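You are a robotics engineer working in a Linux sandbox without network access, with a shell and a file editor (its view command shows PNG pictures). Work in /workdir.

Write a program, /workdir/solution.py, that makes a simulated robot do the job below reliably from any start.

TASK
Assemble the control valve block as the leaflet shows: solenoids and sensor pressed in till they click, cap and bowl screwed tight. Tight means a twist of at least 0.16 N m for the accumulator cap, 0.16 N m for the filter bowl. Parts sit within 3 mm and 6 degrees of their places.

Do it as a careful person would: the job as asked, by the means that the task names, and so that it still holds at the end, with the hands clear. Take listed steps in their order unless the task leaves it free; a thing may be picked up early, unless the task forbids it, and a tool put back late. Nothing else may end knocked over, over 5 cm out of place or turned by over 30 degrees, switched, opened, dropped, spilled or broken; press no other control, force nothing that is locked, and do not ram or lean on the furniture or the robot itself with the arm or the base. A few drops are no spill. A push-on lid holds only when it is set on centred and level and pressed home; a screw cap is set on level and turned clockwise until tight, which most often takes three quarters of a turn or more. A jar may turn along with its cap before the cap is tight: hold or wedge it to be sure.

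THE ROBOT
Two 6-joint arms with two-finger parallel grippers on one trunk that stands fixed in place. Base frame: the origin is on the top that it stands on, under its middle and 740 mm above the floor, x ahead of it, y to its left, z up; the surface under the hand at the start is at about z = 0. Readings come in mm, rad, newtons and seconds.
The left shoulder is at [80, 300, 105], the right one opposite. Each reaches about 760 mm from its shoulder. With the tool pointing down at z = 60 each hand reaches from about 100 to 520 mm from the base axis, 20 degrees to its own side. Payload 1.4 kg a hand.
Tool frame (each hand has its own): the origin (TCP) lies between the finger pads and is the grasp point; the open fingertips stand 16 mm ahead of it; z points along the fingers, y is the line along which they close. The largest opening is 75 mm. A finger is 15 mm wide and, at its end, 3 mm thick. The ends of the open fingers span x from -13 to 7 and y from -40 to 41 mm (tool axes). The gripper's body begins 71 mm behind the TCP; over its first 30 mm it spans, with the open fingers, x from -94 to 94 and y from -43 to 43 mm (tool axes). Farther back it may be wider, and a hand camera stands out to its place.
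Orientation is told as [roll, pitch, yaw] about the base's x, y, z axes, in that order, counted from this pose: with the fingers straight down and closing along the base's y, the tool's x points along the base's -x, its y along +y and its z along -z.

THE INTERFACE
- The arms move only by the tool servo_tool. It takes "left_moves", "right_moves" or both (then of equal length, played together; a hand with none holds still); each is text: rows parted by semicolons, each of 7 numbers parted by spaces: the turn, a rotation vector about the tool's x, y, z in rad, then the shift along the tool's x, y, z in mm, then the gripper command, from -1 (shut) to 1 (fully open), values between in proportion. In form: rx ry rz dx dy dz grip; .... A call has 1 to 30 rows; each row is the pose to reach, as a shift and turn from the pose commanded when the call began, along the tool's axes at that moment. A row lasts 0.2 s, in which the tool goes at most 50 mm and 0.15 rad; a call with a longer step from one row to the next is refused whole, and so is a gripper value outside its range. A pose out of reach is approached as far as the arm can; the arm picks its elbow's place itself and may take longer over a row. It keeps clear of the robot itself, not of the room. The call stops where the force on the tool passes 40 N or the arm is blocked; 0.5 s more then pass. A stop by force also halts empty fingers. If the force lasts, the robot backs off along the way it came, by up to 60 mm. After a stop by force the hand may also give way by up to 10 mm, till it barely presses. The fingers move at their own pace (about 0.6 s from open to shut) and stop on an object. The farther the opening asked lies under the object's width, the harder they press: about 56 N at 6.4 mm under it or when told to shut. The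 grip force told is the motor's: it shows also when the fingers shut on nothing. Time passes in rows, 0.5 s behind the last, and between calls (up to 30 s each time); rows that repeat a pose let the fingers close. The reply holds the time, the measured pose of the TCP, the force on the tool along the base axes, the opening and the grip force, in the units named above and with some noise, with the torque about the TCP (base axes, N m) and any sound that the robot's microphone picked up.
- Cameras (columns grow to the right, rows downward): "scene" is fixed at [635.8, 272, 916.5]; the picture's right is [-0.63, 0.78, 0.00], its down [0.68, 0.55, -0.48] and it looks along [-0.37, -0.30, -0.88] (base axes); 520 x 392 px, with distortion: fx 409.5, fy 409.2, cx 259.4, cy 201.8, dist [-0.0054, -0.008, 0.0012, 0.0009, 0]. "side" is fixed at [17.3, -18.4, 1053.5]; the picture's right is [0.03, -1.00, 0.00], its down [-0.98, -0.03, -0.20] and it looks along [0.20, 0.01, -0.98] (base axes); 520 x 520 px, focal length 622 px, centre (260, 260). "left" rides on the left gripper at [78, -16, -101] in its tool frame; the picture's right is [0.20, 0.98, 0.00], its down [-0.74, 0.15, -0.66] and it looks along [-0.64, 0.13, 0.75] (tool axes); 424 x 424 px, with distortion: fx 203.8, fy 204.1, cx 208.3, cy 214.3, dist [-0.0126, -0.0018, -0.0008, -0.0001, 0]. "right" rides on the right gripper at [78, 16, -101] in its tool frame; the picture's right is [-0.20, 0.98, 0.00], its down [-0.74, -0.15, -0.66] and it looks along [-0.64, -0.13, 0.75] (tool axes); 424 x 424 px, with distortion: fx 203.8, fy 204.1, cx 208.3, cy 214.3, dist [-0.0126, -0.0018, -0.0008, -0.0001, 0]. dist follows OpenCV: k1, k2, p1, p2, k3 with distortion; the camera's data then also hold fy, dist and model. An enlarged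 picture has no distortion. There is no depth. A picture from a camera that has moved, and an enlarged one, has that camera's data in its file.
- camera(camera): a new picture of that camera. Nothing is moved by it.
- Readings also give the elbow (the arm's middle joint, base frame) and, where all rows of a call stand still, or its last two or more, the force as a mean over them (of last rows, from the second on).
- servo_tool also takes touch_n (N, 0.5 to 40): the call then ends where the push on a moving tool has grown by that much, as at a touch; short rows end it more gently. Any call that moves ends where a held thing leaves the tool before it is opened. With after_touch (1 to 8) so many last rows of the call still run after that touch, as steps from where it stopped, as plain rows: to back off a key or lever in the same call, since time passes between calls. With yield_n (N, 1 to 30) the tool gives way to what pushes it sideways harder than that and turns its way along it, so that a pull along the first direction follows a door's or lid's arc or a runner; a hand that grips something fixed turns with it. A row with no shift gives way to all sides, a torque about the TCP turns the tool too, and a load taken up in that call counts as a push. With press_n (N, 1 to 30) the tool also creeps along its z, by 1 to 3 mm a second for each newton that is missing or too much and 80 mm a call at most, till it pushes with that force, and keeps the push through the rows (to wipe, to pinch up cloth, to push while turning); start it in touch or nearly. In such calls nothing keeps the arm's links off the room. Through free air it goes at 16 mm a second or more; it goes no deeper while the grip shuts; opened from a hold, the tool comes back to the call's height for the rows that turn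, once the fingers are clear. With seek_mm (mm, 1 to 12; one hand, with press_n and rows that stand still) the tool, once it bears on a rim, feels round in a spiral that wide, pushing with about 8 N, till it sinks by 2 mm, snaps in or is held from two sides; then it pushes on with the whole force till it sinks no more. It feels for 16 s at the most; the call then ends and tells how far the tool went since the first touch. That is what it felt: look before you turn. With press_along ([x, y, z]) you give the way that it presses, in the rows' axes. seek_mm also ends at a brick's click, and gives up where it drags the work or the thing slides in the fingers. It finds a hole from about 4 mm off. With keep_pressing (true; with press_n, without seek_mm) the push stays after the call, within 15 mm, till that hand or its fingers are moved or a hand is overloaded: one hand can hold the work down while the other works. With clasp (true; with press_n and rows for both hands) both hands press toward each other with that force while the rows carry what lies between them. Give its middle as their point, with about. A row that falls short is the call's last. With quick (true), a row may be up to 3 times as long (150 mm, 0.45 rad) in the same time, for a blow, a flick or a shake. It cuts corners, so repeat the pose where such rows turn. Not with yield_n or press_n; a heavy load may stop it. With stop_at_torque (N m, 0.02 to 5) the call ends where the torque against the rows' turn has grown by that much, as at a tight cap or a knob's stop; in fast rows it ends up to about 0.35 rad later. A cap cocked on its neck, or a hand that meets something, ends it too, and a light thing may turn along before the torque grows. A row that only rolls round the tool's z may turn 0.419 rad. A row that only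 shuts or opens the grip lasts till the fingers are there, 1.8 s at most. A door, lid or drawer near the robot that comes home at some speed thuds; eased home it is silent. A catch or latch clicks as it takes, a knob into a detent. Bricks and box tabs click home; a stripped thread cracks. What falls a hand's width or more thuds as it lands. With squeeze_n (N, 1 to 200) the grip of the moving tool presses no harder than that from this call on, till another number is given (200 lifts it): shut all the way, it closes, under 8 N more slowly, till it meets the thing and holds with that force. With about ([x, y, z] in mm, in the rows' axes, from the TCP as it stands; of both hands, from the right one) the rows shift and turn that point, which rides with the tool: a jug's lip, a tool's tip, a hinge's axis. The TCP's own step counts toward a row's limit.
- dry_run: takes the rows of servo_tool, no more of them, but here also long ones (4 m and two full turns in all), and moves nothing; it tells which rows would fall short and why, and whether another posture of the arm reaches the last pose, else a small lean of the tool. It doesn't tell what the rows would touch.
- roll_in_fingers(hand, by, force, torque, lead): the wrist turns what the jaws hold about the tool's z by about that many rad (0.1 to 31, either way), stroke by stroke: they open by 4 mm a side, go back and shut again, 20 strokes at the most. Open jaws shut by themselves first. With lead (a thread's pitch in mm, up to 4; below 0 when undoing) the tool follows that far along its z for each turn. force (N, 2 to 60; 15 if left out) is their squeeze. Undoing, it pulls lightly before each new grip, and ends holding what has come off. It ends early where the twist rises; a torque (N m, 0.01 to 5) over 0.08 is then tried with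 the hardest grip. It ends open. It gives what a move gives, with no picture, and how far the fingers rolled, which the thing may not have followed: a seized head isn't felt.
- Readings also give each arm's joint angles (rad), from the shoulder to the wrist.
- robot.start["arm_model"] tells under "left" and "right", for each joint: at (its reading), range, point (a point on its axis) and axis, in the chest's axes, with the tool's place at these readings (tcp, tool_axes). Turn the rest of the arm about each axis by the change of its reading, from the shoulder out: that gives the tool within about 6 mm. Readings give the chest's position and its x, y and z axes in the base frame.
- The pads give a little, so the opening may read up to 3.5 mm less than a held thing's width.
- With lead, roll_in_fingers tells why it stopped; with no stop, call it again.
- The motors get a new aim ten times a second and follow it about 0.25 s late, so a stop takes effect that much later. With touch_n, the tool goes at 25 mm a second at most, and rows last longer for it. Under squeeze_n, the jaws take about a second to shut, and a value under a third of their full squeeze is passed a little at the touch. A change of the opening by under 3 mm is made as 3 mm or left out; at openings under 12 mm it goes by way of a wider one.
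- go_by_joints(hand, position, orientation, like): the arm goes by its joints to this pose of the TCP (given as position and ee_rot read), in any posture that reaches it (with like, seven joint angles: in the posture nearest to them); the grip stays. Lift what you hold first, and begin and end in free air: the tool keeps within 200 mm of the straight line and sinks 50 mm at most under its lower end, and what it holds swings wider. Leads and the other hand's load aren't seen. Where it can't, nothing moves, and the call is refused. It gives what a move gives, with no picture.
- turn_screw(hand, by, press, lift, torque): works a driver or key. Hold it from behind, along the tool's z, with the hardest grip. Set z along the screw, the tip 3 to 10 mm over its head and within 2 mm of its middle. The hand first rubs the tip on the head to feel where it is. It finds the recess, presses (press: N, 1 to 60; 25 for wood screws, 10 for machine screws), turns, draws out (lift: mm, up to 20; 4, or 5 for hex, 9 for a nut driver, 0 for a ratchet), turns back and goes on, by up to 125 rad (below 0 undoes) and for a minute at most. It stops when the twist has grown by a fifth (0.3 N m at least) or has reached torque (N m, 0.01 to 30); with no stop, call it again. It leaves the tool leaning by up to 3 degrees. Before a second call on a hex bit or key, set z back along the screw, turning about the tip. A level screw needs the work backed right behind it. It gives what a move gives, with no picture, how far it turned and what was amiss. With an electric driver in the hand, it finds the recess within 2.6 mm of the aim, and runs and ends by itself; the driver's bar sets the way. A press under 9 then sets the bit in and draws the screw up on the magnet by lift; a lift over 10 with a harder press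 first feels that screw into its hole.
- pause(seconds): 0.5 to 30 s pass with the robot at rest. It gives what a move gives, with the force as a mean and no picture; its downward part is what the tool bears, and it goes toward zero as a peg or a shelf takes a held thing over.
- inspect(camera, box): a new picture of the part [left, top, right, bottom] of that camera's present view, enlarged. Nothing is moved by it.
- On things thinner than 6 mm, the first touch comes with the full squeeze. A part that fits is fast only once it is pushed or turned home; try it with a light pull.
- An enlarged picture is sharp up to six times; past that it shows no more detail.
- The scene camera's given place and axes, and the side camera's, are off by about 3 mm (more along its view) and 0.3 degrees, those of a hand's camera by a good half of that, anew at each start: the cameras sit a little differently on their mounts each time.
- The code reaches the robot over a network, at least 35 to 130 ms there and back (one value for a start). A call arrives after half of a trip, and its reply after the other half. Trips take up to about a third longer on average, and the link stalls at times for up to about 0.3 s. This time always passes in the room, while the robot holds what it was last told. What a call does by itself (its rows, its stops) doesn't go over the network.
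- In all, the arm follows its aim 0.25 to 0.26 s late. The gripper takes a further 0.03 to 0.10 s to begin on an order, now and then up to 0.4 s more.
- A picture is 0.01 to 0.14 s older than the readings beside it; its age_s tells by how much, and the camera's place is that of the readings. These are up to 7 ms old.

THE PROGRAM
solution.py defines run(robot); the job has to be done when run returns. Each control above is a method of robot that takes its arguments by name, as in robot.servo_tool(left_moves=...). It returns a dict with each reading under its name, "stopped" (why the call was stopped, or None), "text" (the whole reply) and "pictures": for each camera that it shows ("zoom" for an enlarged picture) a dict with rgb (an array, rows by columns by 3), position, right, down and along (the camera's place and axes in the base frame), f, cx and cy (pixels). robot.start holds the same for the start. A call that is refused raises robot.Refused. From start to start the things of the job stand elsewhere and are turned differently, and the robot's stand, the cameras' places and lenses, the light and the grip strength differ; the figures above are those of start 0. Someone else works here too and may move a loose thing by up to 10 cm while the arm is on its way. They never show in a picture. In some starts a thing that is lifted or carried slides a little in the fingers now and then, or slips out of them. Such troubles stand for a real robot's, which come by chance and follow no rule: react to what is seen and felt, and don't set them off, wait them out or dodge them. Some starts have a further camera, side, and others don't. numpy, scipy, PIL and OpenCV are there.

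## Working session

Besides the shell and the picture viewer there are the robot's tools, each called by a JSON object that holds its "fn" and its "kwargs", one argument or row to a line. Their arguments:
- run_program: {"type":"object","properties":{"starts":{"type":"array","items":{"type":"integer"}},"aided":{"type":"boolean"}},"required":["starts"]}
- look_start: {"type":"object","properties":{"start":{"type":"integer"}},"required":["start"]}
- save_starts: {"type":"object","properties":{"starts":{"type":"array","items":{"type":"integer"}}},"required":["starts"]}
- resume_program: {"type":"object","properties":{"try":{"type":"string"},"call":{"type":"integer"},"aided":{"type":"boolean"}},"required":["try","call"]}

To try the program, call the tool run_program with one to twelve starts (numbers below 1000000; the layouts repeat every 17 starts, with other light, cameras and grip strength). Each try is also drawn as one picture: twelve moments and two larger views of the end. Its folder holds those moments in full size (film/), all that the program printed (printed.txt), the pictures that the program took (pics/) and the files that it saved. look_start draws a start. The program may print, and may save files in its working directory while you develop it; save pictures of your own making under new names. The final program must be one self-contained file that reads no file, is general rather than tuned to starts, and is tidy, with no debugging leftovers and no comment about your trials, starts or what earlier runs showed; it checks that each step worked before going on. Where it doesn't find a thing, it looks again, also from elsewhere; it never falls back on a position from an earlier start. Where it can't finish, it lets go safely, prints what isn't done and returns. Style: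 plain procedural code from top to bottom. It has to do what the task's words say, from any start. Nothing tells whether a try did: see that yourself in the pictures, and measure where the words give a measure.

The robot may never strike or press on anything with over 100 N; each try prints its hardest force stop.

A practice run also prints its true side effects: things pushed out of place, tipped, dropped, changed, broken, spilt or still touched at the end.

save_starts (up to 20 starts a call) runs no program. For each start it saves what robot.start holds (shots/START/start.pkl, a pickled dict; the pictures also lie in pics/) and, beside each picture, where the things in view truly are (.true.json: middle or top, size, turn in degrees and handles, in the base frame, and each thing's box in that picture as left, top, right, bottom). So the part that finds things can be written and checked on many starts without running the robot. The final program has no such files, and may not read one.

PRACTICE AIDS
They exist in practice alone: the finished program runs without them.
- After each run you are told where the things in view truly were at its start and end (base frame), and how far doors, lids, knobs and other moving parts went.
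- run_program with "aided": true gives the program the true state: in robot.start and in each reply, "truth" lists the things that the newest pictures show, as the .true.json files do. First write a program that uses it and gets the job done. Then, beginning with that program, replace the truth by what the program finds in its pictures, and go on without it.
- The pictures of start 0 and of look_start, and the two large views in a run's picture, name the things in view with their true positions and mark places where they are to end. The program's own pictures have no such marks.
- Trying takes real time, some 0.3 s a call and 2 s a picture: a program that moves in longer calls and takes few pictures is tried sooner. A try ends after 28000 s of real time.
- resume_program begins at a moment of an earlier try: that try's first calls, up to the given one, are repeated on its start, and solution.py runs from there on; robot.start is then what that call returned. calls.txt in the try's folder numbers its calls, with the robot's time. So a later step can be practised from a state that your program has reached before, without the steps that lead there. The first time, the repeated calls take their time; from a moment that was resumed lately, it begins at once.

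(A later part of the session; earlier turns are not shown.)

```bash
cd /workdir && cat src/b_pics.py src/c_move.py
```

```text
# ---------------------------------------------------------------- pictures

# A finger's corners in the tool frame; y counts outward from its pad.
FINGER = np.array([(7, 0, 17), (7, 3.5, 17), (-5, 0, 17), (-5, 3.5, 17), (7, 7.5, -6), (-25, 7.5, -6), (-25, 0, -6),
                   (8, 27, -52), (8, 2, -52), (-66, 2, -52), (-66, 27, -52), (8, 27, -68), (8, 2, -68)], float)
PALM = np.array([(x, y, z) for x in (-94, 8) for y in (-44, 44) for z in (-60, -140)], float)


def project(view, points):
    """Pixel positions of points in the base frame."""
    local = (points - view.pose[:3, 3]) @ view.pose[:3, :3]
    depth = np.maximum(local[..., 2], 1.0)
    x, y = local[..., 0] / depth, local[..., 1] / depth
    k1, k2, p1, p2 = view.dist[:4]
    r2 = np.minimum(x * x + y * y, 4.0)
    scale = 1 + k1 * r2 + k2 * r2 * r2
    return np.stack([(x * scale + 2 * p1 * x * y + p2 * (r2 + 2 * x * x)) * view.focal[0] + view.centre[0],
                     (y * scale + 2 * p2 * x * y + p1 * (r2 + 2 * y * y)) * view.focal[1] + view.centre[1]], -1)


def pixels_at(image, uv):
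    """The nearest pixels; beyond the picture, its border."""
    column = np.clip(np.rint(uv[..., 0]), 0, image.shape[1] - 1).astype(np.intp)
    row = np.clip(np.rint(uv[..., 1]), 0, image.shape[0] - 1).astype(np.intp)
    return image[row, column]


def cover(mask, view, points, margin):
    """Clear the mask where the hull of these points shows."""
    hull = cv2.convexHull(np.clip(np.rint(project(view, points)), -9000, 9000).astype(np.int32))
    cv2.fillConvexPoly(mask, hull, 0)
    cv2.polylines(mask, [hull], True, 0, max(1, int(2 * margin)))


def camera_pose(view, estimate):
    mount = estimate[ARM_TERMS[view.hand]][12:]
    return true_pose(view.hand, view.read, estimate) @ nudged(view.mount, mount)


def make_view(hand, picture):
    """A hand camera's picture with its calibrated pose and the mask of what the gripper leaves free."""
    arm = S.arms[hand]
    axes = Rotation.from_matrix(np.c_[picture['right'], picture['down'], picture['along']]).as_matrix()
    view = SimpleNamespace(
        hand=hand, read=arm.read, mount=inverse(arm.read) @ pose(picture['position'], axes),
        focal=np.array([picture['f'], picture.get('fy', picture['f'])]),
        centre=np.array([picture['cx'], picture['cy']]) - 0.5, dist=picture.get('dist', np.zeros(5)),
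        rgb=picture['rgb'].astype(np.float32), maps=None)
    view.free = np.zeros(view.rgb.shape[:2], np.uint8)
    view.free[3:-3, 3:-3] = 1
    view.pose = nudged(view.mount, S.estimate[ARM_TERMS[hand]][12:])
    margin = view.focal[0] / 100
    for side in (1, -1):
        finger = (FINGER + [0, arm.width / 2, 0]) * [1, side, 1]
        cover(view.free, view, finger[:7], margin)
        cover(view.free, view, finger[4:], margin)
    cover(view.free, view, np.r_[PALM, PALM * [1, 1.6, 1] - [0, 0, 8]], margin)
    view.pose = camera_pose(view, S.estimate)
    return view


def snap(hand, point=None, span=None):
    """A picture from a hand's camera: the whole one, or one enlarged to span so many mm about a point."""
    arm = S.arms[hand]
    if point is None:
        arm.view = make_view(hand, S.robot.camera(camera=hand)['pictures'][hand])
        return arm.view
    whole = SimpleNamespace(**vars(arm.view))
    whole.read = arm.read
    whole.pose = camera_pose(whole, S.estimate)
    size = whole.free.shape[0]
    half = np.clip(span / 2 * whole.focal[0] / ((point - whole.pose[:3, 3]) @ whole.pose[:3, 2]), 36, size / 2 - 1)
    middle = np.clip(project(whole, point), half, size - half)
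    box = [int(v) for v in (*(middle - half), *(middle + half))]
    return make_view(hand, S.robot.inspect(camera=hand, box=box)['pictures']['zoom'])


def find_edges(view, points, tangents, tints, reach):
    """For each outline point: its pixel, its normal, how far along that the picture's edge lies, and if it has one."""
    uv = project(view, points)
    along = unit(project(view, points + 0.1 * tangents) - uv)
    normal = np.c_[along[:, 1], -along[:, 0]]
    steps = np.arange(-np.ceil(reach) - 1.5, np.ceil(reach) + 1.6, 0.5)
    line = uv[:, None] + steps[:, None] * normal[:, None]
    colours = sum(cv2.remap(view.rgb, (line + k * along[:, None]).astype(np.float32), None, cv2.INTER_CUBIC)
                  for k in (-1, 0, 1)) / 3
    rise = (colours[:, 3:] - colours[:, :-3]) / (colours.mean((1, 2))[:, None, None] + 40)
    steps = (steps[3:] + steps[:-3]) / 2
    strength = np.where(tints.any(1)[:, None], np.einsum('nsc,nc->ns', rise, unit(tints)), np.linalg.norm(rise, axis=2))
    peak = (strength[:, 1:-1] >= strength[:, :-2]) & (strength[:, 1:-1] > strength[:, 2:]) & (strength[:, 1:-1] > 0.06)
    merit = peak * np.sqrt(np.abs(strength[:, 1:-1])) * np.exp(-(steps[1:-1] / reach) ** 2)
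    rows, best = np.arange(len(uv)), merit.argmax(1) + 1
    before, top, after = strength[rows, best - 1], strength[rows, best], strength[rows, best + 1]
    found = merit.max(1) > 0
    offset = steps[best] + 0.25 * (before - after) / np.minimum(before - 2 * top + after, -1e-6)
    return uv, normal, np.where(found, offset, 0.0), found


def fit_outline(views, outline, start, spread, reaches, prior=None):
    """Move a thing's pose until its outline lies on the pictures' edges.

    outline(eye) gives points, tangents and tints in the thing's own frame for a camera at eye. spread is the
    covariance of the pose about prior. Gives the pose, its information and the share of the outline that matched.
    """
    T, prior, stiffness = start, start if prior is None else prior, np.linalg.inv(spread)
    result = SimpleNamespace(pose=T, information=np.zeros((6, 6)), share=0.0, matched=0)
    for reach in reaches:
        slopes, offsets, shown = [], [], 0
        for view, mask in views:
            points, tangents, tints = outline(carry(inverse(T), view.pose[:3, 3]))
            points, tangents = carry(T, points), tangents @ T[:3, :3].T
            seen = pixels_at(mask, project(view, points)) > 0
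            if seen.any():
                points = points[seen]
                zoom = (view.focal[0] / 204) ** (1 if reach > 1.5 else 0.5)
                uv, normal, offset, found = find_edges(view, points, tangents[seen], tints[seen], reach * zoom)
                slope = np.stack([((project(view, points + 0.01 * e) - uv) * normal).sum(1) for e in np.eye(3)], 1)
                slopes.append(np.c_[slope, np.cross(points - T[:3, 3], slope)][found] * 100 / zoom)
                offsets.append(offset[found] / zoom)
                shown += seen.sum()
        if shown < 8:
            return result
        slope, offset = np.vstack(slopes), np.concatenate(offsets)
        step, miss, pull = np.zeros(6), offset, stiffness @ difference(prior, T)
        for scale in (0.6 * reach, 0.35 * reach, 0.2 * reach, 0.2 * reach):
            weight = 1 / (1 + (miss / scale) ** 2) ** 2 / (0.5 * reach) ** 2
            information = slope.T @ (slope * weight[:, None])
            step = np.linalg.solve(information + stiffness, slope.T @ (weight * offset) + pull)
            miss = offset - slope @ step
        T = nudged(T, step)
        matched = int((np.abs(miss) < 0.45 * reach).sum())
        result = SimpleNamespace(pose=T, information=information, share=matched / shown, matched=matched)
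    return result


def spread_of(shift, angle):
    return np.diag(np.r_[np.broadcast_to(shift, 3), np.broadcast_to(angle, 3)] ** 2)


def part_hull(kind, T):
    return carry(T, np.vstack([circle((0, 0, z), r, 12)[0] for r, z, _ in PROFILES[kind] if r]))


def clear_mask(view, skip=None, others=()):
    """What the gripper and the known parts leave free to be seen."""
    mask = view.free.copy()
    for part in [p for p in S.parts if p is not skip and p.pose is not None] + list(others):
        if (part.pose[:3, 3] - view.pose[:3, 3]) @ view.pose[:3, 2] > 40:
            cover(mask, view, part_hull(part.kind, part.pose), view.focal[0] / 100)
    return mask


# ---------------------------------------------------------------- the block

@lru_cache(None)
def block_edges():
    dark, plain = np.full(3, -1.0), np.zeros(3)
    x0, x1, y0, y1 = BLOCK_FACE
    edges = []
    for colour, (x, y) in BORES.items():
        tint = np.array(RING_TINT[colour])
        edges += [(*circle((x, y, 0), 17.4, 48), tint), (*circle((x, y, 0), 14.5, 48), -tint)]
    edges += [(*circle((*SENSOR_PORT, 0), 5.1, 16), plain),
              (*circle((*ACCUMULATOR, NECK_TOP), 13.0, 24), plain), (*circle((*FILTER, NECK_TOP), 15.1, 24), plain)]
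    edges += [(*segment((x, y0 + 8, 0), (x, y1 - 8, 0), 70), plain) for x in (x0, x1)]
    edges += [(*segment((x0 + 8, y, 0), (x1 - 8, y, 0), 36), plain) for y in (y0, y1)]
    return (np.vstack([e[0] for e in edges]), np.vstack([e[1] for e in edges]),
            np.vstack([np.tile(e[2], (len(e[0]), 1)) for e in edges]))


def search_rings(view, xs, ys, yaws):
    """The block pose among those given that best lays the four coloured rings on the picture, and its merit."""
    r, g, b = np.moveaxis(np.log(view.rgb + 25), 2, 0)
    hues = {'green': g - (r + b) / 2, 'red': r - (g + b) / 2, 'blue': b - (r + g) / 2, 'yellow': (r + g) / 2 - b}
    grid = np.stack(np.meshgrid(xs, ys, [BLOCK_TOP], indexing='ij'), -1).reshape(-1, 1, 3)
    merits = np.zeros((len(yaws), len(grid)))
    for colour, centre in BORES.items():
        hue = cv2.GaussianBlur(hues[colour], (0, 0), 0.7)
        ridge = np.minimum(cv2.morphologyEx(hue, cv2.MORPH_TOPHAT, np.ones((11, 11))), 0.35) / 0.35 * view.free
        ridge = cv2.GaussianBlur(cv2.dilate(ridge, np.ones((3, 3))), (0, 0), 1.0) * view.free
        ring = circle((*centre, 0), 16, 14)[0]
        for merit, yaw in zip(merits, yaws):
            merit += pixels_at(ridge, project(view, grid + ring @ about_z(yaw).T)).mean(1) ** 2 / 4
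    k, i = np.unravel_index(merits.argmax(), merits.shape)
    return pose(grid[i, 0], about_z(yaws[k])), merits[k, i]


def seen_block(view, estimate):
    """Where the block would show in a view, by another estimate than the one that the view's pose rests on."""
    return view.pose @ inverse(camera_pose(view, estimate)) @ block_pose(estimate)


def block_slopes(view, estimate):
    """How the seen block pose changes with each term of the estimate."""
    here, slopes = seen_block(view, estimate), np.zeros((6, len(estimate)))
    for i in [0, 1, 2, *range(len(estimate))[ARM_TERMS[view.hand]]]:
        slopes[:, i] = difference(seen_block(view, estimate + 1e-5 * np.eye(len(estimate))[i]), here) / 1e-5
    return slopes


def sight_block(view, closer=(), others=()):
    """Fit the block in a view and its enlargements and learn from it. Gives its pose as that view has it, or None."""
    views = [view, *closer]
    for each in views:
        each.pose = camera_pose(view, S.estimate)
    expected, slopes = block_pose(), block_slopes(view, S.estimate)
    joints = slopes[:, ARM_TERMS[view.hand]][:, :6] * JOINT_SCATTER
    scatter = joints @ joints.T + spread_of(0.1, 0.0007)
    spread = slopes @ S.covariance @ slopes.T + scatter
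    doubt, start = np.sqrt(np.trace(spread[:2, :2])), expected
    reaches = [3, 2, 1.5, 1.2, 1]
    if doubt > 3:
        near = np.arange(-1, 1.01, 1 / 14) * min(3.5 * doubt, 42)
        start, merit = search_rings(view, S.estimate[0] + near, S.estimate[1] + near,
                                    S.estimate[2] + np.arange(-0.18, 0.19, 0.03))
        if merit < 0.25:
            return None
        reaches = [6, 6, 4] + reaches
    fit = fit_outline([(each, clear_mask(each, others=others)) for each in views], lambda eye: block_edges(), start,
                      2 * spread, reaches, expected)
    if fit.matched < (200 if doubt > 3 else 60) or fit.share < 0.5:
        return None
    noise = np.linalg.inv(fit.information + 1e-3 * np.linalg.inv(spread)) + scatter
    estimate = S.estimate
    for _ in range(3 if doubt > 3 else 1):
        slopes = block_slopes(view, estimate)
        gain = S.covariance @ slopes.T @ np.linalg.inv(slopes @ S.covariance @ slopes.T + noise)
        surprise = difference(fit.pose, seen_block(view, estimate)) + slopes @ (estimate - S.estimate)
        estimate = S.estimate + gain @ surprise
    S.estimate, S.covariance = estimate, S.covariance - gain @ slopes @ S.covariance
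    seen = inverse(view.pose) @ fit.pose
    for each in views:
        each.pose = camera_pose(view, S.estimate)
    return view.pose @ seen


# ---------------------------------------------------------------- moving

def grip_value(width):
    return float(np.clip(width / 37.5 - 1, -1, 1))


def send(hand, aims, **options):
    """Command tool poses, as the motors read them, one row each."""
    arm = S.arms[hand]
    rows = []
    for aim in aims:
        step = inverse(arm.aim) @ aim
        rows.append(' '.join('%.5f' % v for v in (*turn_vector(step[:3, :3]), *step[:3, 3], grip_value(arm.grip))))
    reply = take_readings(S.robot.servo_tool(**{hand + '_moves': '; '.join(rows)}, **options))
    astray = np.linalg.norm(arm.read[:3, 3] - aims[-1][:3, 3]) > 12
    arm.aim = arm.read if reply['stopped'] or astray or 'press_n' in options else aims[-1]
    return reply


def paced(start, poses, speed):
    """Rows through these poses at so many mm a row, starting and ending gently."""
    poses = [start] + list(poses)
    steps = [difference(b, a) for a, b in zip(poses, poses[1:])]
    lengths = [max(np.linalg.norm(s[:3]) / speed, np.linalg.norm(s[3:]) / min(0.14, speed / 100), 1e-6) for s in steps]
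    ends = np.cumsum(lengths)
    count = int(np.ceil(ends[-1])) + (ends[-1] > 1.5)
    pace = np.ones(count)
    pace[[0, -1]] = 0.5
    rows = []
    for place in np.cumsum(pace) / pace.sum() * ends[-1]:
        i = min(np.searchsorted(ends, place), len(steps) - 1)
        rows.append(nudged(poses[i], steps[i] * (1 - (ends[i] - place) / lengths[i])))
    return rows


def follow(hand, poses, speed=40.0, **options):
    """Take the tool through these true poses."""
    rows = paced(S.arms[hand].aim, [tool_pose(hand, motor_angles(hand, T)) for T in poses], speed)
    for first in range(0, len(rows), 30):
        reply = send(hand, rows[first:first + 30], **options)
        if reply['stopped']:
            break
    return reply


def arc(hand, start, end):
    """Poses from start to end, swinging about the arm's base and leaning as the joints need."""
    base = arm_base(hand)
    ends = []
    for T in (start, end):
        out = carry(T, TIP) - base
        heading = np.arctan2(out[1], out[0])
        ends.append((np.array([np.hypot(*out[:2]), heading, out[2]]), about_z(-heading) @ T[:3, :3]))
    (a, Ra), (b, Rb) = ends
    yaws = [np.arctan2(-R[0, 1], R[1, 1]) for R in (Ra, Rb)]
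    rest = turn_vector(about_z(-yaws[1]) @ Rb @ (about_z(-yaws[0]) @ Ra).T)
    count = int(max(np.linalg.norm(difference(end, start)[:3]) / 12, abs(yaws[1] - yaws[0]) / 0.1,
                    np.linalg.norm(rest) / 0.1)) + 1
    poses = []
    for share in np.arange(1, count) / count:
        radius, heading, height = a + share * (b - a)
        R = about_z(heading + yaws[0] + share * (yaws[1] - yaws[0])) @ turn(share * rest) @ about_z(-yaws[0]) @ Ra
        tip = base + [radius * np.cos(heading), radius * np.sin(heading), height]
        poses.append(within_reach(hand, pose(tip - R @ TIP, R)))
    return poses + [end]


def shift(hand, step, speed=10.0, **options):
    """Move the command by a step, so that what the joints lag by stays as it is."""
    aim = S.arms[hand].aim
    return send(hand, paced(aim, [nudged(aim, np.asarray(step, float))], speed)[:30], **options)


def approach(hand, goal, speed=10.0, **options):
    return shift(hand, difference(goal, hand_pose(hand)), speed, **options)


def settle(hand, goal, within=0.5):
    """Correct the command until the tool stands at the goal."""
    for _ in range(5):
        miss = difference(goal, hand_pose(hand))
        if np.hypot(*miss[:2]) < within and abs(miss[2]) < 3 * within and np.linalg.norm(miss[3:]) < 0.012:
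            break
        shift(hand, miss)


def set_grip(hand, width, squeeze=200):
    S.arms[hand].grip = width
    return send(hand, [S.arms[hand].aim] * 2, squeeze_n=squeeze)


def begin(robot):
    vars(S).clear()
    S.robot, S.parts, S.holders, S.leaflet, S.working = robot, [], np.zeros((0, 3)), None, None
    S.arms = {hand: SimpleNamespace(grip=75.0, held=None, hold=None) for hand in HANDS}
    S.estimate = np.r_[300.0, 0.0, 0.0, ARM_GUESS, ARM_GUESS]
    S.covariance = np.diag(np.r_[15.0, 15.0, 0.06, ARM_SPREAD, ARM_SPREAD] ** 2)
    take_readings(robot.start)
    for hand, arm in S.arms.items():
        arm.aim = arm.read
        arm.view = make_view(hand, robot.start['pictures'][hand])
```

```bash
cd /workdir && cat src/b_pics2.py src/d_plan.py src/e_find.py
```

```text
# ---------------------------------------------------------------- the parts' looks

@lru_cache(None)
def part_shape(kind):
    """The radius at every quarter mm of height, and points and tangents on all the part's circular edges."""
    profile = PROFILES[kind]
    radii = np.zeros(int(4 * HEIGHT[kind]) + 2)
    for (r0, z0, _), (r1, z1, _) in zip(profile, profile[1:]):
        radii[int(4 * z0) + 1:int(4 * z1) + 1] = np.linspace(r0, r1, int(4 * z1) - int(4 * z0))
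    circles = [circle((0, 0, z), r, int(12 + 3 * r)) for r, z, _ in profile if r]
    return radii, np.vstack([c[0] for c in circles]), np.vstack([c[1] for c in circles])


def in_sight(kind, points, eye):
    """Which of these points, in the part's own frame, the part itself does not hide from the eye."""
    radii = part_shape(kind)[0]
    way = points[:, None] + np.r_[0.6, 1.2, np.arange(2, 46, 1.5)][:, None] * unit(eye - points)[:, None]
    level = np.clip(np.ceil(4 * way[..., 2]), 0, len(radii) - 1).astype(np.intp)
    return (np.hypot(way[..., 0], way[..., 1]) >= radii[level] - 0.05).all(1)


def part_outline(kind):
    def outline(eye):
        pieces = [part_shape(kind)[1:]]
        away, heading = np.hypot(*eye[:2]), np.arctan2(eye[1], eye[0])
        for (r, z0, _), (r1, z1, _) in zip(PROFILES[kind], PROFILES[kind][1:]):
            if r == r1 and 0 < r < away:
                for a in heading + np.arccos(r / away) * np.array([1, -1]):
                    x, y = r * np.cos(a), r * np.sin(a)
                    pieces.append(segment((x, y, z0), (x, y, z1), int((z1 - z0) / 1.2) + 1))
        points, tangents = (np.vstack(v) for v in zip(*pieces))
        seen = in_sight(kind, points, eye)
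        return points[seen], tangents[seen], np.zeros((seen.sum(), 3))
    return outline


@lru_cache(None)
def template(kind, elevation):
    """Edge points with tangents, and face points with colours, of a part seen from +x, so many degrees up."""
    sight = about_y(-np.radians(elevation))[:, 0]
    middle = HEIGHT[kind] / 2 * UP
    points, tangents, _ = part_outline(kind)(middle + 250 * sight)
    seams = [z for (_, _, below), (_, z, above) in zip(PROFILES[kind], PROFILES[kind][1:]) if below != above]
    clear = in_sight(kind, points, middle - 900 * sight) | np.isin(points[:, 2], seams + [0, HEIGHT[kind]])
    lowest = RACK_DEPTH if kind in BORES else 0
    clear &= points[:, 2] >= lowest
    edges = np.flatnonzero(clear)[np.linspace(0, clear.sum() - 1, 60).astype(int)]
    spots, colours, areas = [], [], []
    for (r0, z0, colour), (r1, z1, _) in zip(PROFILES[kind], PROFILES[kind][1:]):
        for share in (0.25, 0.5, 0.75):
            r, z = r0 + share * (r1 - r0), z0 + share * (z1 - z0)
            ring = circle((0, 0, z), r, 19)[0]
            facing = (unit(ring * [1, 1, 0]) * (z1 - z0) + UP * (r0 - r1)) @ sight
            steep = facing > 0.3 * np.hypot(r1 - r0, z1 - z0)
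            spots.append(ring)
            areas.append(r * facing * steep * (z >= lowest) * in_sight(kind, ring, middle + 250 * sight))
            colours += [colour if r0 == r1 else colour + ' end'] * len(ring)
    total = np.cumsum(np.concatenate(areas))
    faces = np.searchsorted(total, (np.arange(36) + 0.5) / 36 * total[-1])
    return points[edges], tangents[edges], np.vstack(spots)[faces], np.array(colours)[faces]


def feature_maps(view):
    """Lightness and two hues against the table's colour, and the direction of edges as doubled angles."""
    if view.maps is None:
        table = np.median(pixels_at(view.rgb, table_pixels(view)), 0)
        r, g, b = np.moveaxis(np.log((cv2.GaussianBlur(view.rgb, (0, 0), 0.7) + 12) / (table + 12)), 2, 0)
        tones = np.dstack([(r + g + b) / 3, r - g, b - (r + g) / 2])
        slopes = [cv2.Sobel(tones, -1, 1 - k, k) / 8 for k in (0, 1)]
        field = ((slopes[0] + 1j * slopes[1]) ** 2).sum(2)
        field /= np.abs(field) + 0.04 ** 2
        busy = cv2.dilate(cv2.blur(np.abs(field), (2, 2)) * view.free, np.ones((35, 35)))
        field = cv2.GaussianBlur(np.dstack([field.real, field.imag]), (0, 0), 0.8)
        bright = np.clip(0.6 * np.log(267 / (table + 12)).mean(), 0.05, 0.2)
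        white = np.clip(tones[..., 0] / bright, 0, 1) * np.clip(4 * tones[..., 1] / bright, 0, 1) * (tones[..., 2] > -0.35)
        view.maps = SimpleNamespace(tones=tones, busy=busy, white=white, edges=field[..., 0] + 1j * field[..., 1])
    return view.maps


def table_pixels(view):
    spots = np.mgrid[60:540:8, -700:700:8, 0:1].reshape(3, -1).T.astype(float)
    uv = project(view, spots)
    good = (pixels_at(view.free, uv) > 0) & ~behind_block(spots, view.pose[:3, 3])
    good &= np.linalg.norm(spots - view.pose[:3, 3], axis=1) < 450
    return uv[good]


def behind_block(points, eye):
    """Which points the block or its plate hides from the eye."""
    back = inverse(block_pose())
    start, way = carry(back, eye), carry(back, points) - carry(back, eye) + 1e-9
    hidden = False
    for (x0, x1, y0, y1), top in ((BLOCK_FACE, 0), (BLOCK_PLATE, 12 - BLOCK_TOP)):
        a, b = (np.array([x0, y0, -99]) - start) / way, (np.array([x1, y1, top]) - start) / way
        enter, leave = np.minimum(a, b).max(-1), np.maximum(a, b).min(-1)
        hidden = hidden | (enter < leave) & (enter < 1) & (leave > 0)
    return hidden


def lay_template(view, kind, feet, axes):
    """Groups of these guessed places, with the template's points and tangents laid there."""
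    sight = unit(view.pose[:3, 3] - feet - axes * HEIGHT[kind] / 2)
    rise = (sight * axes).sum(1)
    out = unit(sight - rise[:, None] * axes)
    frames = np.stack([out, np.cross(axes, out), axes], 1).astype(np.float32)
    levels = np.clip(np.rint(np.degrees(np.arcsin(np.clip(rise, -1, 1))) / 6), -14, 14).astype(int) * 6
    for level in np.unique(levels):
        group = np.flatnonzero(levels == level)
        points, tangents, spots, colours = template(kind, level)
        at, frame = feet[group, None], frames[group]
        yield group, at + points @ frame, tangents @ frame, at + spots @ frame, colours


# Lightness, red against green and blue against yellow, as logarithms of the ratio to the table: means and spreads.
TONES = {
    'green': ((-1.1, -0.9, -0.1), (0.6, 0.35, 0.15)), 'red': ((-0.6, 1.15, -0.7), (0.6, 0.4, 0.3)),
    'blue': ((-0.9, -0.5, 0.95), (0.6, 0.25, 0.35)), 'yellow': ((-0.3, 0.3, -1.7), (0.5, 0.15, 0.55)),
    'dark': ((-1.35, 0.04, 0.0), (0.4, 0.08, 0.12)), 'dark end': ((-0.85, 0.07, 0.02), (0.5, 0.06, 0.08)),
    'slate': ((-1.05, -0.03, 0.09), (0.25, 0.05, 0.05)), 'slate end': ((-0.25, 0.04, 0.08), (0.45, 0.05, 0.05)),
    'steel': ((-0.55, -0.01, 0.01), (0.25, 0.05, 0.05)), 'steel end': ((0.15, 0.07, -0.02), (0.35, 0.06, 0.06)),
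    'white': ((0.05, 0.08, -0.07), (0.3, 0.05, 0.08)), 'white end': ((0.43, 0.08, -0.03), (0.25, 0.06, 0.07)),
    'brass': ((-0.6, 0.2, -0.55), (0.45, 0.08, 0.25)), 'orange': ((-1.0, 0.5, -1.05), (0.3, 0.1, 0.25)),
    'olive': ((-0.7, 0.16, -0.7), (0.25, 0.07, 0.18)),
}


def worth(view, points):
    """How much a view counts at these points: most from near by, and nothing where they are hidden."""
    eye = view.pose[:3, 3]
    shown = (pixels_at(view.free, project(view, points)) > 0) & ((points - eye) @ view.pose[:3, 2] > 50)
    return (shown & ~behind_block(points, eye)) * (200 / np.maximum(np.linalg.norm(points - eye, axis=-1), 200)) ** 3


def likeness(view, kind, feet, axes):
    """How much each guessed place looks like the part in this view, and how much the view counts there."""
    maps, middles = feature_maps(view), feet + axes * HEIGHT[kind] / 2
    weight, score = worth(view, middles), np.zeros(len(feet))
    weight[weight < 0.06] = 0
    busy = np.flatnonzero((weight > 0) & (pixels_at(maps.busy, project(view, middles)) > 0.5))
    for group, points, tangents, spots, colours in lay_template(view, kind, feet[busy], axes[busy]):
        uv = project(view, points)
        along = unit(project(view, points + 0.2 * tangents) - uv) @ np.array([1, -1j])
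        free = pixels_at(view.free, uv)
        edges = -((pixels_at(maps.edges, uv) * along ** 2).real * free).sum(1) / (free.sum(1) + 3)
        weight[busy[group]] *= free.mean(1) ** 3
        uv = project(view, spots)
        means, spreads = np.array([TONES.get(c, TONES[c.split()[0]]) for c in colours]).transpose(1, 0, 2)
        alike = np.exp(-(((pixels_at(maps.tones, uv) - means) / spreads) ** 2).sum(2) / 8)
        faces = (colours[:, None] == np.unique(colours)).astype(float)
        free = pixels_at(view.free, uv)
        counts = free @ faces
        shares = np.log(((alike * free) @ faces + 0.3) / (counts + 0.6))
        score[busy[group]] = np.maximum(edges, 0) * np.exp((shares * counts).sum(1) / (counts.sum(1) + 1e-9))
    return score, weight


def likeness_map(views, kind, xs, ys, axis=UP, height=0.0):
    """The likeness over a grid on the table, as a mean over the views, each allowed to be a cell off."""
    feet = np.stack(np.meshgrid(xs, ys, [height], indexing='ij'), -1).reshape(-1, 3)
    total, weights = np.zeros((2, len(xs), len(ys)))
    for view in views:
        score, weight = (v.reshape(total.shape) for v in likeness(view, kind, feet, np.tile(axis, (len(feet), 1))))
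        total += weight * (score + cv2.dilate(score, np.ones((3, 3)))) / 2
        weights += weight
    return total / (weights + 0.1), weights


def spot_parts(views, wanted, xs, ys):
    """The best upright places on the table for the wanted kinds, as (kind, pose, likeness); each place serves once."""
    grid = np.stack(np.meshgrid(xs, ys, [0.0], indexing='ij'), -1)[:, :, 0]
    maps = {kind: likeness_map(views, kind, xs, ys)[0] for kind in set(wanted)}
    wanted, found = list(wanted), []
    while wanted:
        kind = max(wanted, key=lambda k: maps[k].max())
        best = np.unravel_index(maps[kind].argmax(), grid.shape[:2])
        found.append((kind, pose(grid[best]), maps[kind][best]))
        wanted.remove(kind)
        for other, merit in maps.items():
            merit[np.linalg.norm(grid - grid[best], axis=2) < RADIUS[kind] + RADIUS[other] + 3] = 0
    return found


def whiteness(views, points):
    """How white the views agree that these points are."""
    total, weights = np.zeros((2, *points.shape[:-1]))
    for view in views:
        weight = worth(view, points)
        total += weight * pixels_at(feature_maps(view).white, project(view, points))
        weights += weight
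    return total / (weights + 0.02)


def find_leaflet(views):
    """The pose of the middle of the leaflet's lower edge; x points away from the robot."""
    width, depth, height = LEAFLET
    across, up = np.linspace(-0.45, 0.45, 9) * width, np.linspace(0.05, 0.6, 6)
    inside = [(6 * depth / height, y, 6) for y in across]
    inside += [(t * depth, side * (width / 2 - 6), t * height) for t in up for side in (1, -1)]
    outside = [(-8, y, 0) for y in across]
    outside += [(t * depth, side * (width / 2 + 8), t * height) for t in up for side in (1, -1)]
    signs = np.r_[np.ones(len(inside)), -np.ones(len(outside))]
    centre = np.array([S.estimate[0] + 200, S.estimate[1], 0.0])
    for steps, counts in (((10, 20, 0.07), (10, 14, 6)), ((3, 5, 0.02), (4, 5, 4))):
        x, y, yaw = np.meshgrid(*[c + s * np.arange(-n, n + 1) for c, s, n in zip(centre, steps, counts)])
        places = np.c_[x.ravel(), y.ravel(), yaw.ravel()]
        points = np.array(inside + outside) @ Rotation.from_euler('z', -places[:, 2]).as_matrix()
        white = whiteness(views, (points + places[:, None] * [1, 1, 0]).astype(np.float32))
        centre = places[(white @ signs).argmax()]
    return pose((*centre[:2], 0), about_z(centre[2]))


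def find_holders(views):
    """Points on the low white holders that are bolted to the table."""
    grid = np.mgrid[40:600:6, -480:480:6, 14:15].transpose(1, 2, 3, 0)[:, :, 0] + [0, S.estimate[1], 0]
    white = (whiteness(views, grid) > 0.7).astype(np.uint8)
    points = grid[cv2.morphologyEx(white, cv2.MORPH_OPEN, np.ones((2, 2))) > 0]
    apart = [np.linalg.norm(points[:, :2] - part.pose[:2, 3], axis=1) > RADIUS[part.kind] + 6
             for part in S.parts if part.kind not in BORES and part.pose is not None]
    return points[np.all([carry(inverse(S.leaflet), points)[:, 0] < -15] + apart, 0)]


# ---------------------------------------------------------------- keeping clear

def box_points(low, high, counts):
    return np.stack(np.meshgrid(*[np.linspace(*v) for v in zip(low, high, counts)]), -1).reshape(-1, 3)


@lru_cache(None)
def hand_points(hand, width):
    """Points all over the fingers at this opening, the gripper's body, the wrist and the camera."""
    pieces = [box_points((-94, -44, -85), (8, 44, -62), (7, 6, 2)), box_points((-73, -29, -140), (-15, 29, -110), (3, 3, 2)),
              box_points((-135, -35, -205), (-10, 35, -140), (4, 3, 3)),
              box_points((25, -20, -122), (101, 20, -87), (6, 3, 3)) - [0, 17 * SIDE[hand], 0]]
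    for z in (16, 11, 5, -2, -10, -19, -29, -40, -52):
        back, thick = (np.interp(-z, (-16, 6, 52), values) for values in ((-5, -25, -80), (3, 7.5, 27)))
        row = box_points((back, width / 2, z), (7, width / 2 + thick, z), (int((7 - back) / 9) + 2, 2, 1))
        pieces += [row, row * [1, -1, 1]]
    return np.vstack(pieces)


def posts(skip=None):
    """Upright cylinders, as x, y, radius and top, round everything small that stands in the way."""
    found = [(0, 0, 32, 1100), (0, 0, 68, 70)] + [(*arm_base(hand)[:2], 52, 150) for hand in HANDS]
    found += [(*point[:2], 9, 25) for point in S.holders]
    found += [(*carry(block_pose(), (*neck, 0))[:2], 17, BLOCK_TOP + NECK_TOP) for neck in (ACCUMULATOR, FILTER)]
    for part in S.parts:
        if part is not skip and part.pose is not None:
            radius, height, slope = RADIUS[part.kind], HEIGHT[part.kind], np.hypot(*part.pose[:2, 2])
            for z in (np.linspace(0, height, 5) if slope > 0.1 else [height]):
                x, y, top = carry(part.pose, z * UP)
                found.append((x, y, radius, top + slope * radius))
    return np.array(found)


def gap(points, cylinders):
    """How near these points come to the cylinders, the block or the leaflet."""
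    low, high = points.min(0) - 30, points.max(0) + 30
    x, y, radius, top = cylinders.T
    near = cylinders[(x + radius > low[0]) & (x - radius < high[0]) & (y + radius > low[1]) & (y - radius < high[1])
                     & (top > low[2])]
    aside = np.linalg.norm(points[:, None, :2] - near[:, :2], axis=2) - near[:, 2]
    least = np.maximum(aside, points[:, 2:] - near[:, 3]).min(initial=30.0)
    x, y, z = carry(inverse(block_pose()), points).T
    for (x0, x1, y0, y1), top in ((BLOCK_FACE, 0), (BLOCK_PLATE, PLATE_TOP - BLOCK_TOP)):
        least = min(least, np.max([x0 - x, x - x1, y0 - y, y - y1, z - top], 0).min())
    if S.leaflet is not None:
        (x, y, z), (width, depth, height) = carry(inverse(S.leaflet), points).T, LEAFLET
        face = (z * depth - x * height) / np.hypot(depth, height)
        least = min(least, np.max([face, np.abs(y) - width / 2, z - height], 0).min() - 4)
    return least


def hand_gap(hand, T, width, cylinders):
    """The room round a hand and what it holds."""
    arm = S.arms[hand]
    points = hand_points(hand, round(width))
    if arm.held is not None:
        points = np.vstack([points, part_hull(arm.held.kind, arm.hold)])
    other = (*arm_base(HANDS[hand == 'left'])[:2], 75, 450)
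    points = carry(T, points)
    return min(gap(points, np.vstack([cylinders, other])), points[:, 2].min() + 12)


def route(hand, start, end, height, radius):
    """Poses from start to end by way of a height, swinging at no more than a radius."""
    ends = []
    for T in (start, end):
        T = raised(T, max(0.0, height - carry(T, TIP)[2]))
        out = (carry(T, TIP) - arm_base(hand)) * [1, 1, 0]
        excess = np.linalg.norm(out) - np.clip(np.linalg.norm(out), 170, radius)
        ends.append([T, pose(T[:3, 3] - excess * unit(out), T[:3, :3])])
    stops = [start] + [within_reach(hand, T) for T in ends[0] + ends[1][::-1]] + [end]
    if any(T is None for T in stops):
        return None
    poses = [T for a, b in zip(stops, stops[1:]) for T in arc(hand, a, b)]
    return None if any(T is None for T in poses) else poses


def travel(hand, goal, width=None):
    """Go to a pose in free air by the lowest way that keeps clear, and change the opening on the way."""
    arm, start, cylinders = S.arms[hand], hand_pose(hand), posts()
    widths = {arm.width, arm.width if width is None else width}
    needed = min([14] + [hand_gap(hand, T, w, cylinders) - 3 for T in (start, goal) for w in widths])
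    best, most = None, -np.inf
    for height, radius in [(h, r) for r in (700, 400) for h in (0, 100, 125, 150, 175)] + [(200, 330)]:
        poses = route(hand, start, goal, height, radius)
        if poses is not None:
            room = min(hand_gap(hand, T, w, cylinders) for T in poses for w in widths)
            if room > most:
                best, most = poses, room
            if room >= needed:
                break
    if most < min(needed, 3):
        raise Trouble('there is no clear way for the %s hand' % hand)
    arm.grip = arm.grip if width is None else width
    if follow(hand, best)['stopped']:
        raise Trouble('the %s hand was stopped on its way' % hand)


def park(hand):
    travel(hand, stance(hand, (250, 480 * SIDE[hand], 150), 0, 0.3))


def take_turn(hand):
    """Get the other hand out of this one's way."""
    if S.working not in (None, hand):
        park(S.working)
    S.working = hand


# ---------------------------------------------------------------- choosing a grasp

# For each kind: how high over its foot the fingertips take it, and how wide it is there.
GRASPS = {'piston': (19, 24), 'cap': (9, 39), 'cartridge': (22, 27), 'bowl': (24, 45), 'sensor': (23, 18),
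          'solenoid': (21, 28), **{colour: (38, 8) for colour in BORES}}
OPENING = 14.0          # how much wider than a part the fingers come down over it
LEANS = (0.37, 0.5, 0.25, 0.62, 0.1, 0.75, -0.05, -0.2)


def best_yaw(hand, tip, lean, width, rises, cylinders):
    """The merit and pose of the best yaw for having the fingertips at a point, and at these heights over it."""
    best = (-np.inf, None)
    for yaw in sorted(np.arange(-1.8, 1.81, 0.15), key=abs):
        T = stance(hand, tip, yaw, lean)
        if 15 - 3 * abs(yaw) > best[0] and min(reach_margin(hand, raised(T, rise)) for rise in rises) > 0.02:
            room = min(hand_gap(hand, raised(T, rise), width, cylinders) for rise in rises)
            merit = min(room, 15) - 3 * abs(yaw) - 3 * max(0, 6 - room)
            if room > 1.5 and merit > best[0]:
                best = (merit, T)
    return best


def plan_carry(part, foot, entry):
    """The hand and its two poses for taking a standing part and setting its foot at a point, from so far above."""
    height, width = GRASPS[part.kind]
    cylinders, best, most = posts(skip=part), None, -np.inf
    beside = cylinders[np.linalg.norm(cylinders[:, :2] - foot[:2], axis=1) > 3]
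    rises = (max(0, BLOCK_TOP + 18 - foot[2] - height), entry + 15)
    for lean in LEANS:
        for hand in HANDS:
            cost = 12 * abs(lean - LEANS[0]) + np.linalg.norm(foot - arm_base(hand)) / 100
            if 30 - cost > most:
                pick = best_yaw(hand, carry(part.pose, height * UP), lean, width + OPENING, (0, 25, 50), cylinders)
                place = best_yaw(hand, foot + height * UP, lean, width + 8, rises, beside)
                if pick[0] + place[0] - cost > most:
                    best, most = SimpleNamespace(hand=hand, pick=pick[1], place=place[1]), pick[0] + place[0] - cost
    return best


# ---------------------------------------------------------------- looking round

LOOK_HEIGHT = 135.0


def look_pose(hand, heading, radius, yaw=0.0, lean=-0.1):
    tip = arm_base(hand) * [1, 1, 0] + [radius * np.cos(heading), radius * np.sin(heading), LOOK_HEIGHT]
    return within_reach(hand, stance(hand, tip, yaw, lean))


def look_from(hand, T):
    take_turn(hand)
    travel(hand, T, 0.0)
    return snap(hand)


def find_block():
    """Sweep the table until the block's rings show. Gives the views taken."""
    views = []
    for radius in (290, 200, 370):
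        for hand in HANDS:
            for heading in (-0.7, -1.15, -0.2, 0.4):
                views.append(look_from(hand, look_pose(hand, heading * SIDE[hand], radius)))
                T, merit = search_rings(views[-1], np.arange(170, 480, 5.0), np.arange(-450, 450, 5.0),
                                        np.arange(-0.3, 0.31, 0.06))
                S.estimate[:3] = T[0, 3], T[1, 3], np.arctan2(T[1, 0], T[0, 0])
                if merit > 0.45 and sight_block(views[-1]) is not None:
                    return views
    raise Trouble('the block was not found')


def table_grid(step, centre=None, reach=None):
    """The x and y of a grid over the work area, or over the part of it round a point."""
    xs, ys = np.arange(40, S.estimate[0] + 280, step), S.estimate[1] + np.arange(-470, 470, step)
    if centre is None:
        return xs, ys
    return xs[np.abs(xs - centre[0]) < reach], ys[np.abs(ys - centre[1]) < reach]


def imagined_view(hand, T):
    view = SimpleNamespace(**vars(S.arms[hand].plain))
    view.pose = T @ view.mount
    return view


def covering_looks(xs, ys, planned=()):
    """Looks, as (hand, pose), that show every place of this grid from about two sides."""
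    points = np.stack(np.meshgrid(xs, ys, [20.0]), -1).reshape(-1, 3)
    cylinders, choices = posts(), []
    for hand in HANDS:
        for heading in np.arange(-1.25, 1.3, 0.25):
            for radius, yaw in ((175, 0), (175, 1.3), (175, -1.3), (260, 0), (350, 0), (440, 0)):
                T = look_pose(hand, heading, radius, yaw)
                if T is not None and T[0, 3] < S.estimate[0] + 150 and hand_gap(hand, T, 0, cylinders) > 20:
                    choices.append((hand, T))
    gains = np.minimum([worth(imagined_view(*look), points) for look in list(planned) + choices], 0.4)
    seen, looks = gains[:len(planned)].sum(0), list(planned)
    while True:
        added = (np.sqrt(np.minimum(seen + gains[len(planned):], 0.7)) - np.sqrt(np.minimum(seen, 0.7))).sum(1)
        if added.max() < 0.004 * len(points) + 1:
            break
        looks.append(choices[added.argmax()])
        seen = seen + gains[len(planned) + added.argmax()]
    return sorted(looks, key=lambda look: (look[0] != S.working, look[0], joint_angles(*look)[0]))


def take_looks(looks):
    views = []
    for hand, T in looks:
        views.append(look_from(hand, T))
        sight_block(views[-1])
    for view in views:
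        view.pose = camera_pose(view, S.estimate)
    return [view for view in views if len(table_pixels(view)) > 60]


def survey():
    """Find the block, calibrate both arms on it, and find the parts and what else stands about."""
    for hand in HANDS:
        S.arms[hand].grip = 0.0
        follow(hand, arc(hand, hand_pose(hand), within_reach(hand, raised(hand_pose(hand), 40))))
        S.arms[hand].plain = snap(hand)
    park('right')
    find_block()
    planned = []
    for hand in HANDS:
        out = (block_pose()[:3, 3] - arm_base(hand))[:2]
        planned += [(hand, look_pose(hand, np.arctan2(out[1], out[0]), min(np.linalg.norm(out), 450), yaw, lean))
                    for yaw, lean in ((0, 0.1), (-0.8, 0.37), (0.8, 0.2), (0, 0.65))]
    views = take_looks(covering_looks(*table_grid(25), planned))
    S.leaflet = find_leaflet(views)
    for kind, T, merit in spot_parts(views, list(PROFILES) + ['solenoid'] * 3, *table_grid(3)):
        S.parts.append(SimpleNamespace(kind=kind, pose=T if merit > 0.1 else None, fitted=False))
    S.holders = find_holders(views)
```

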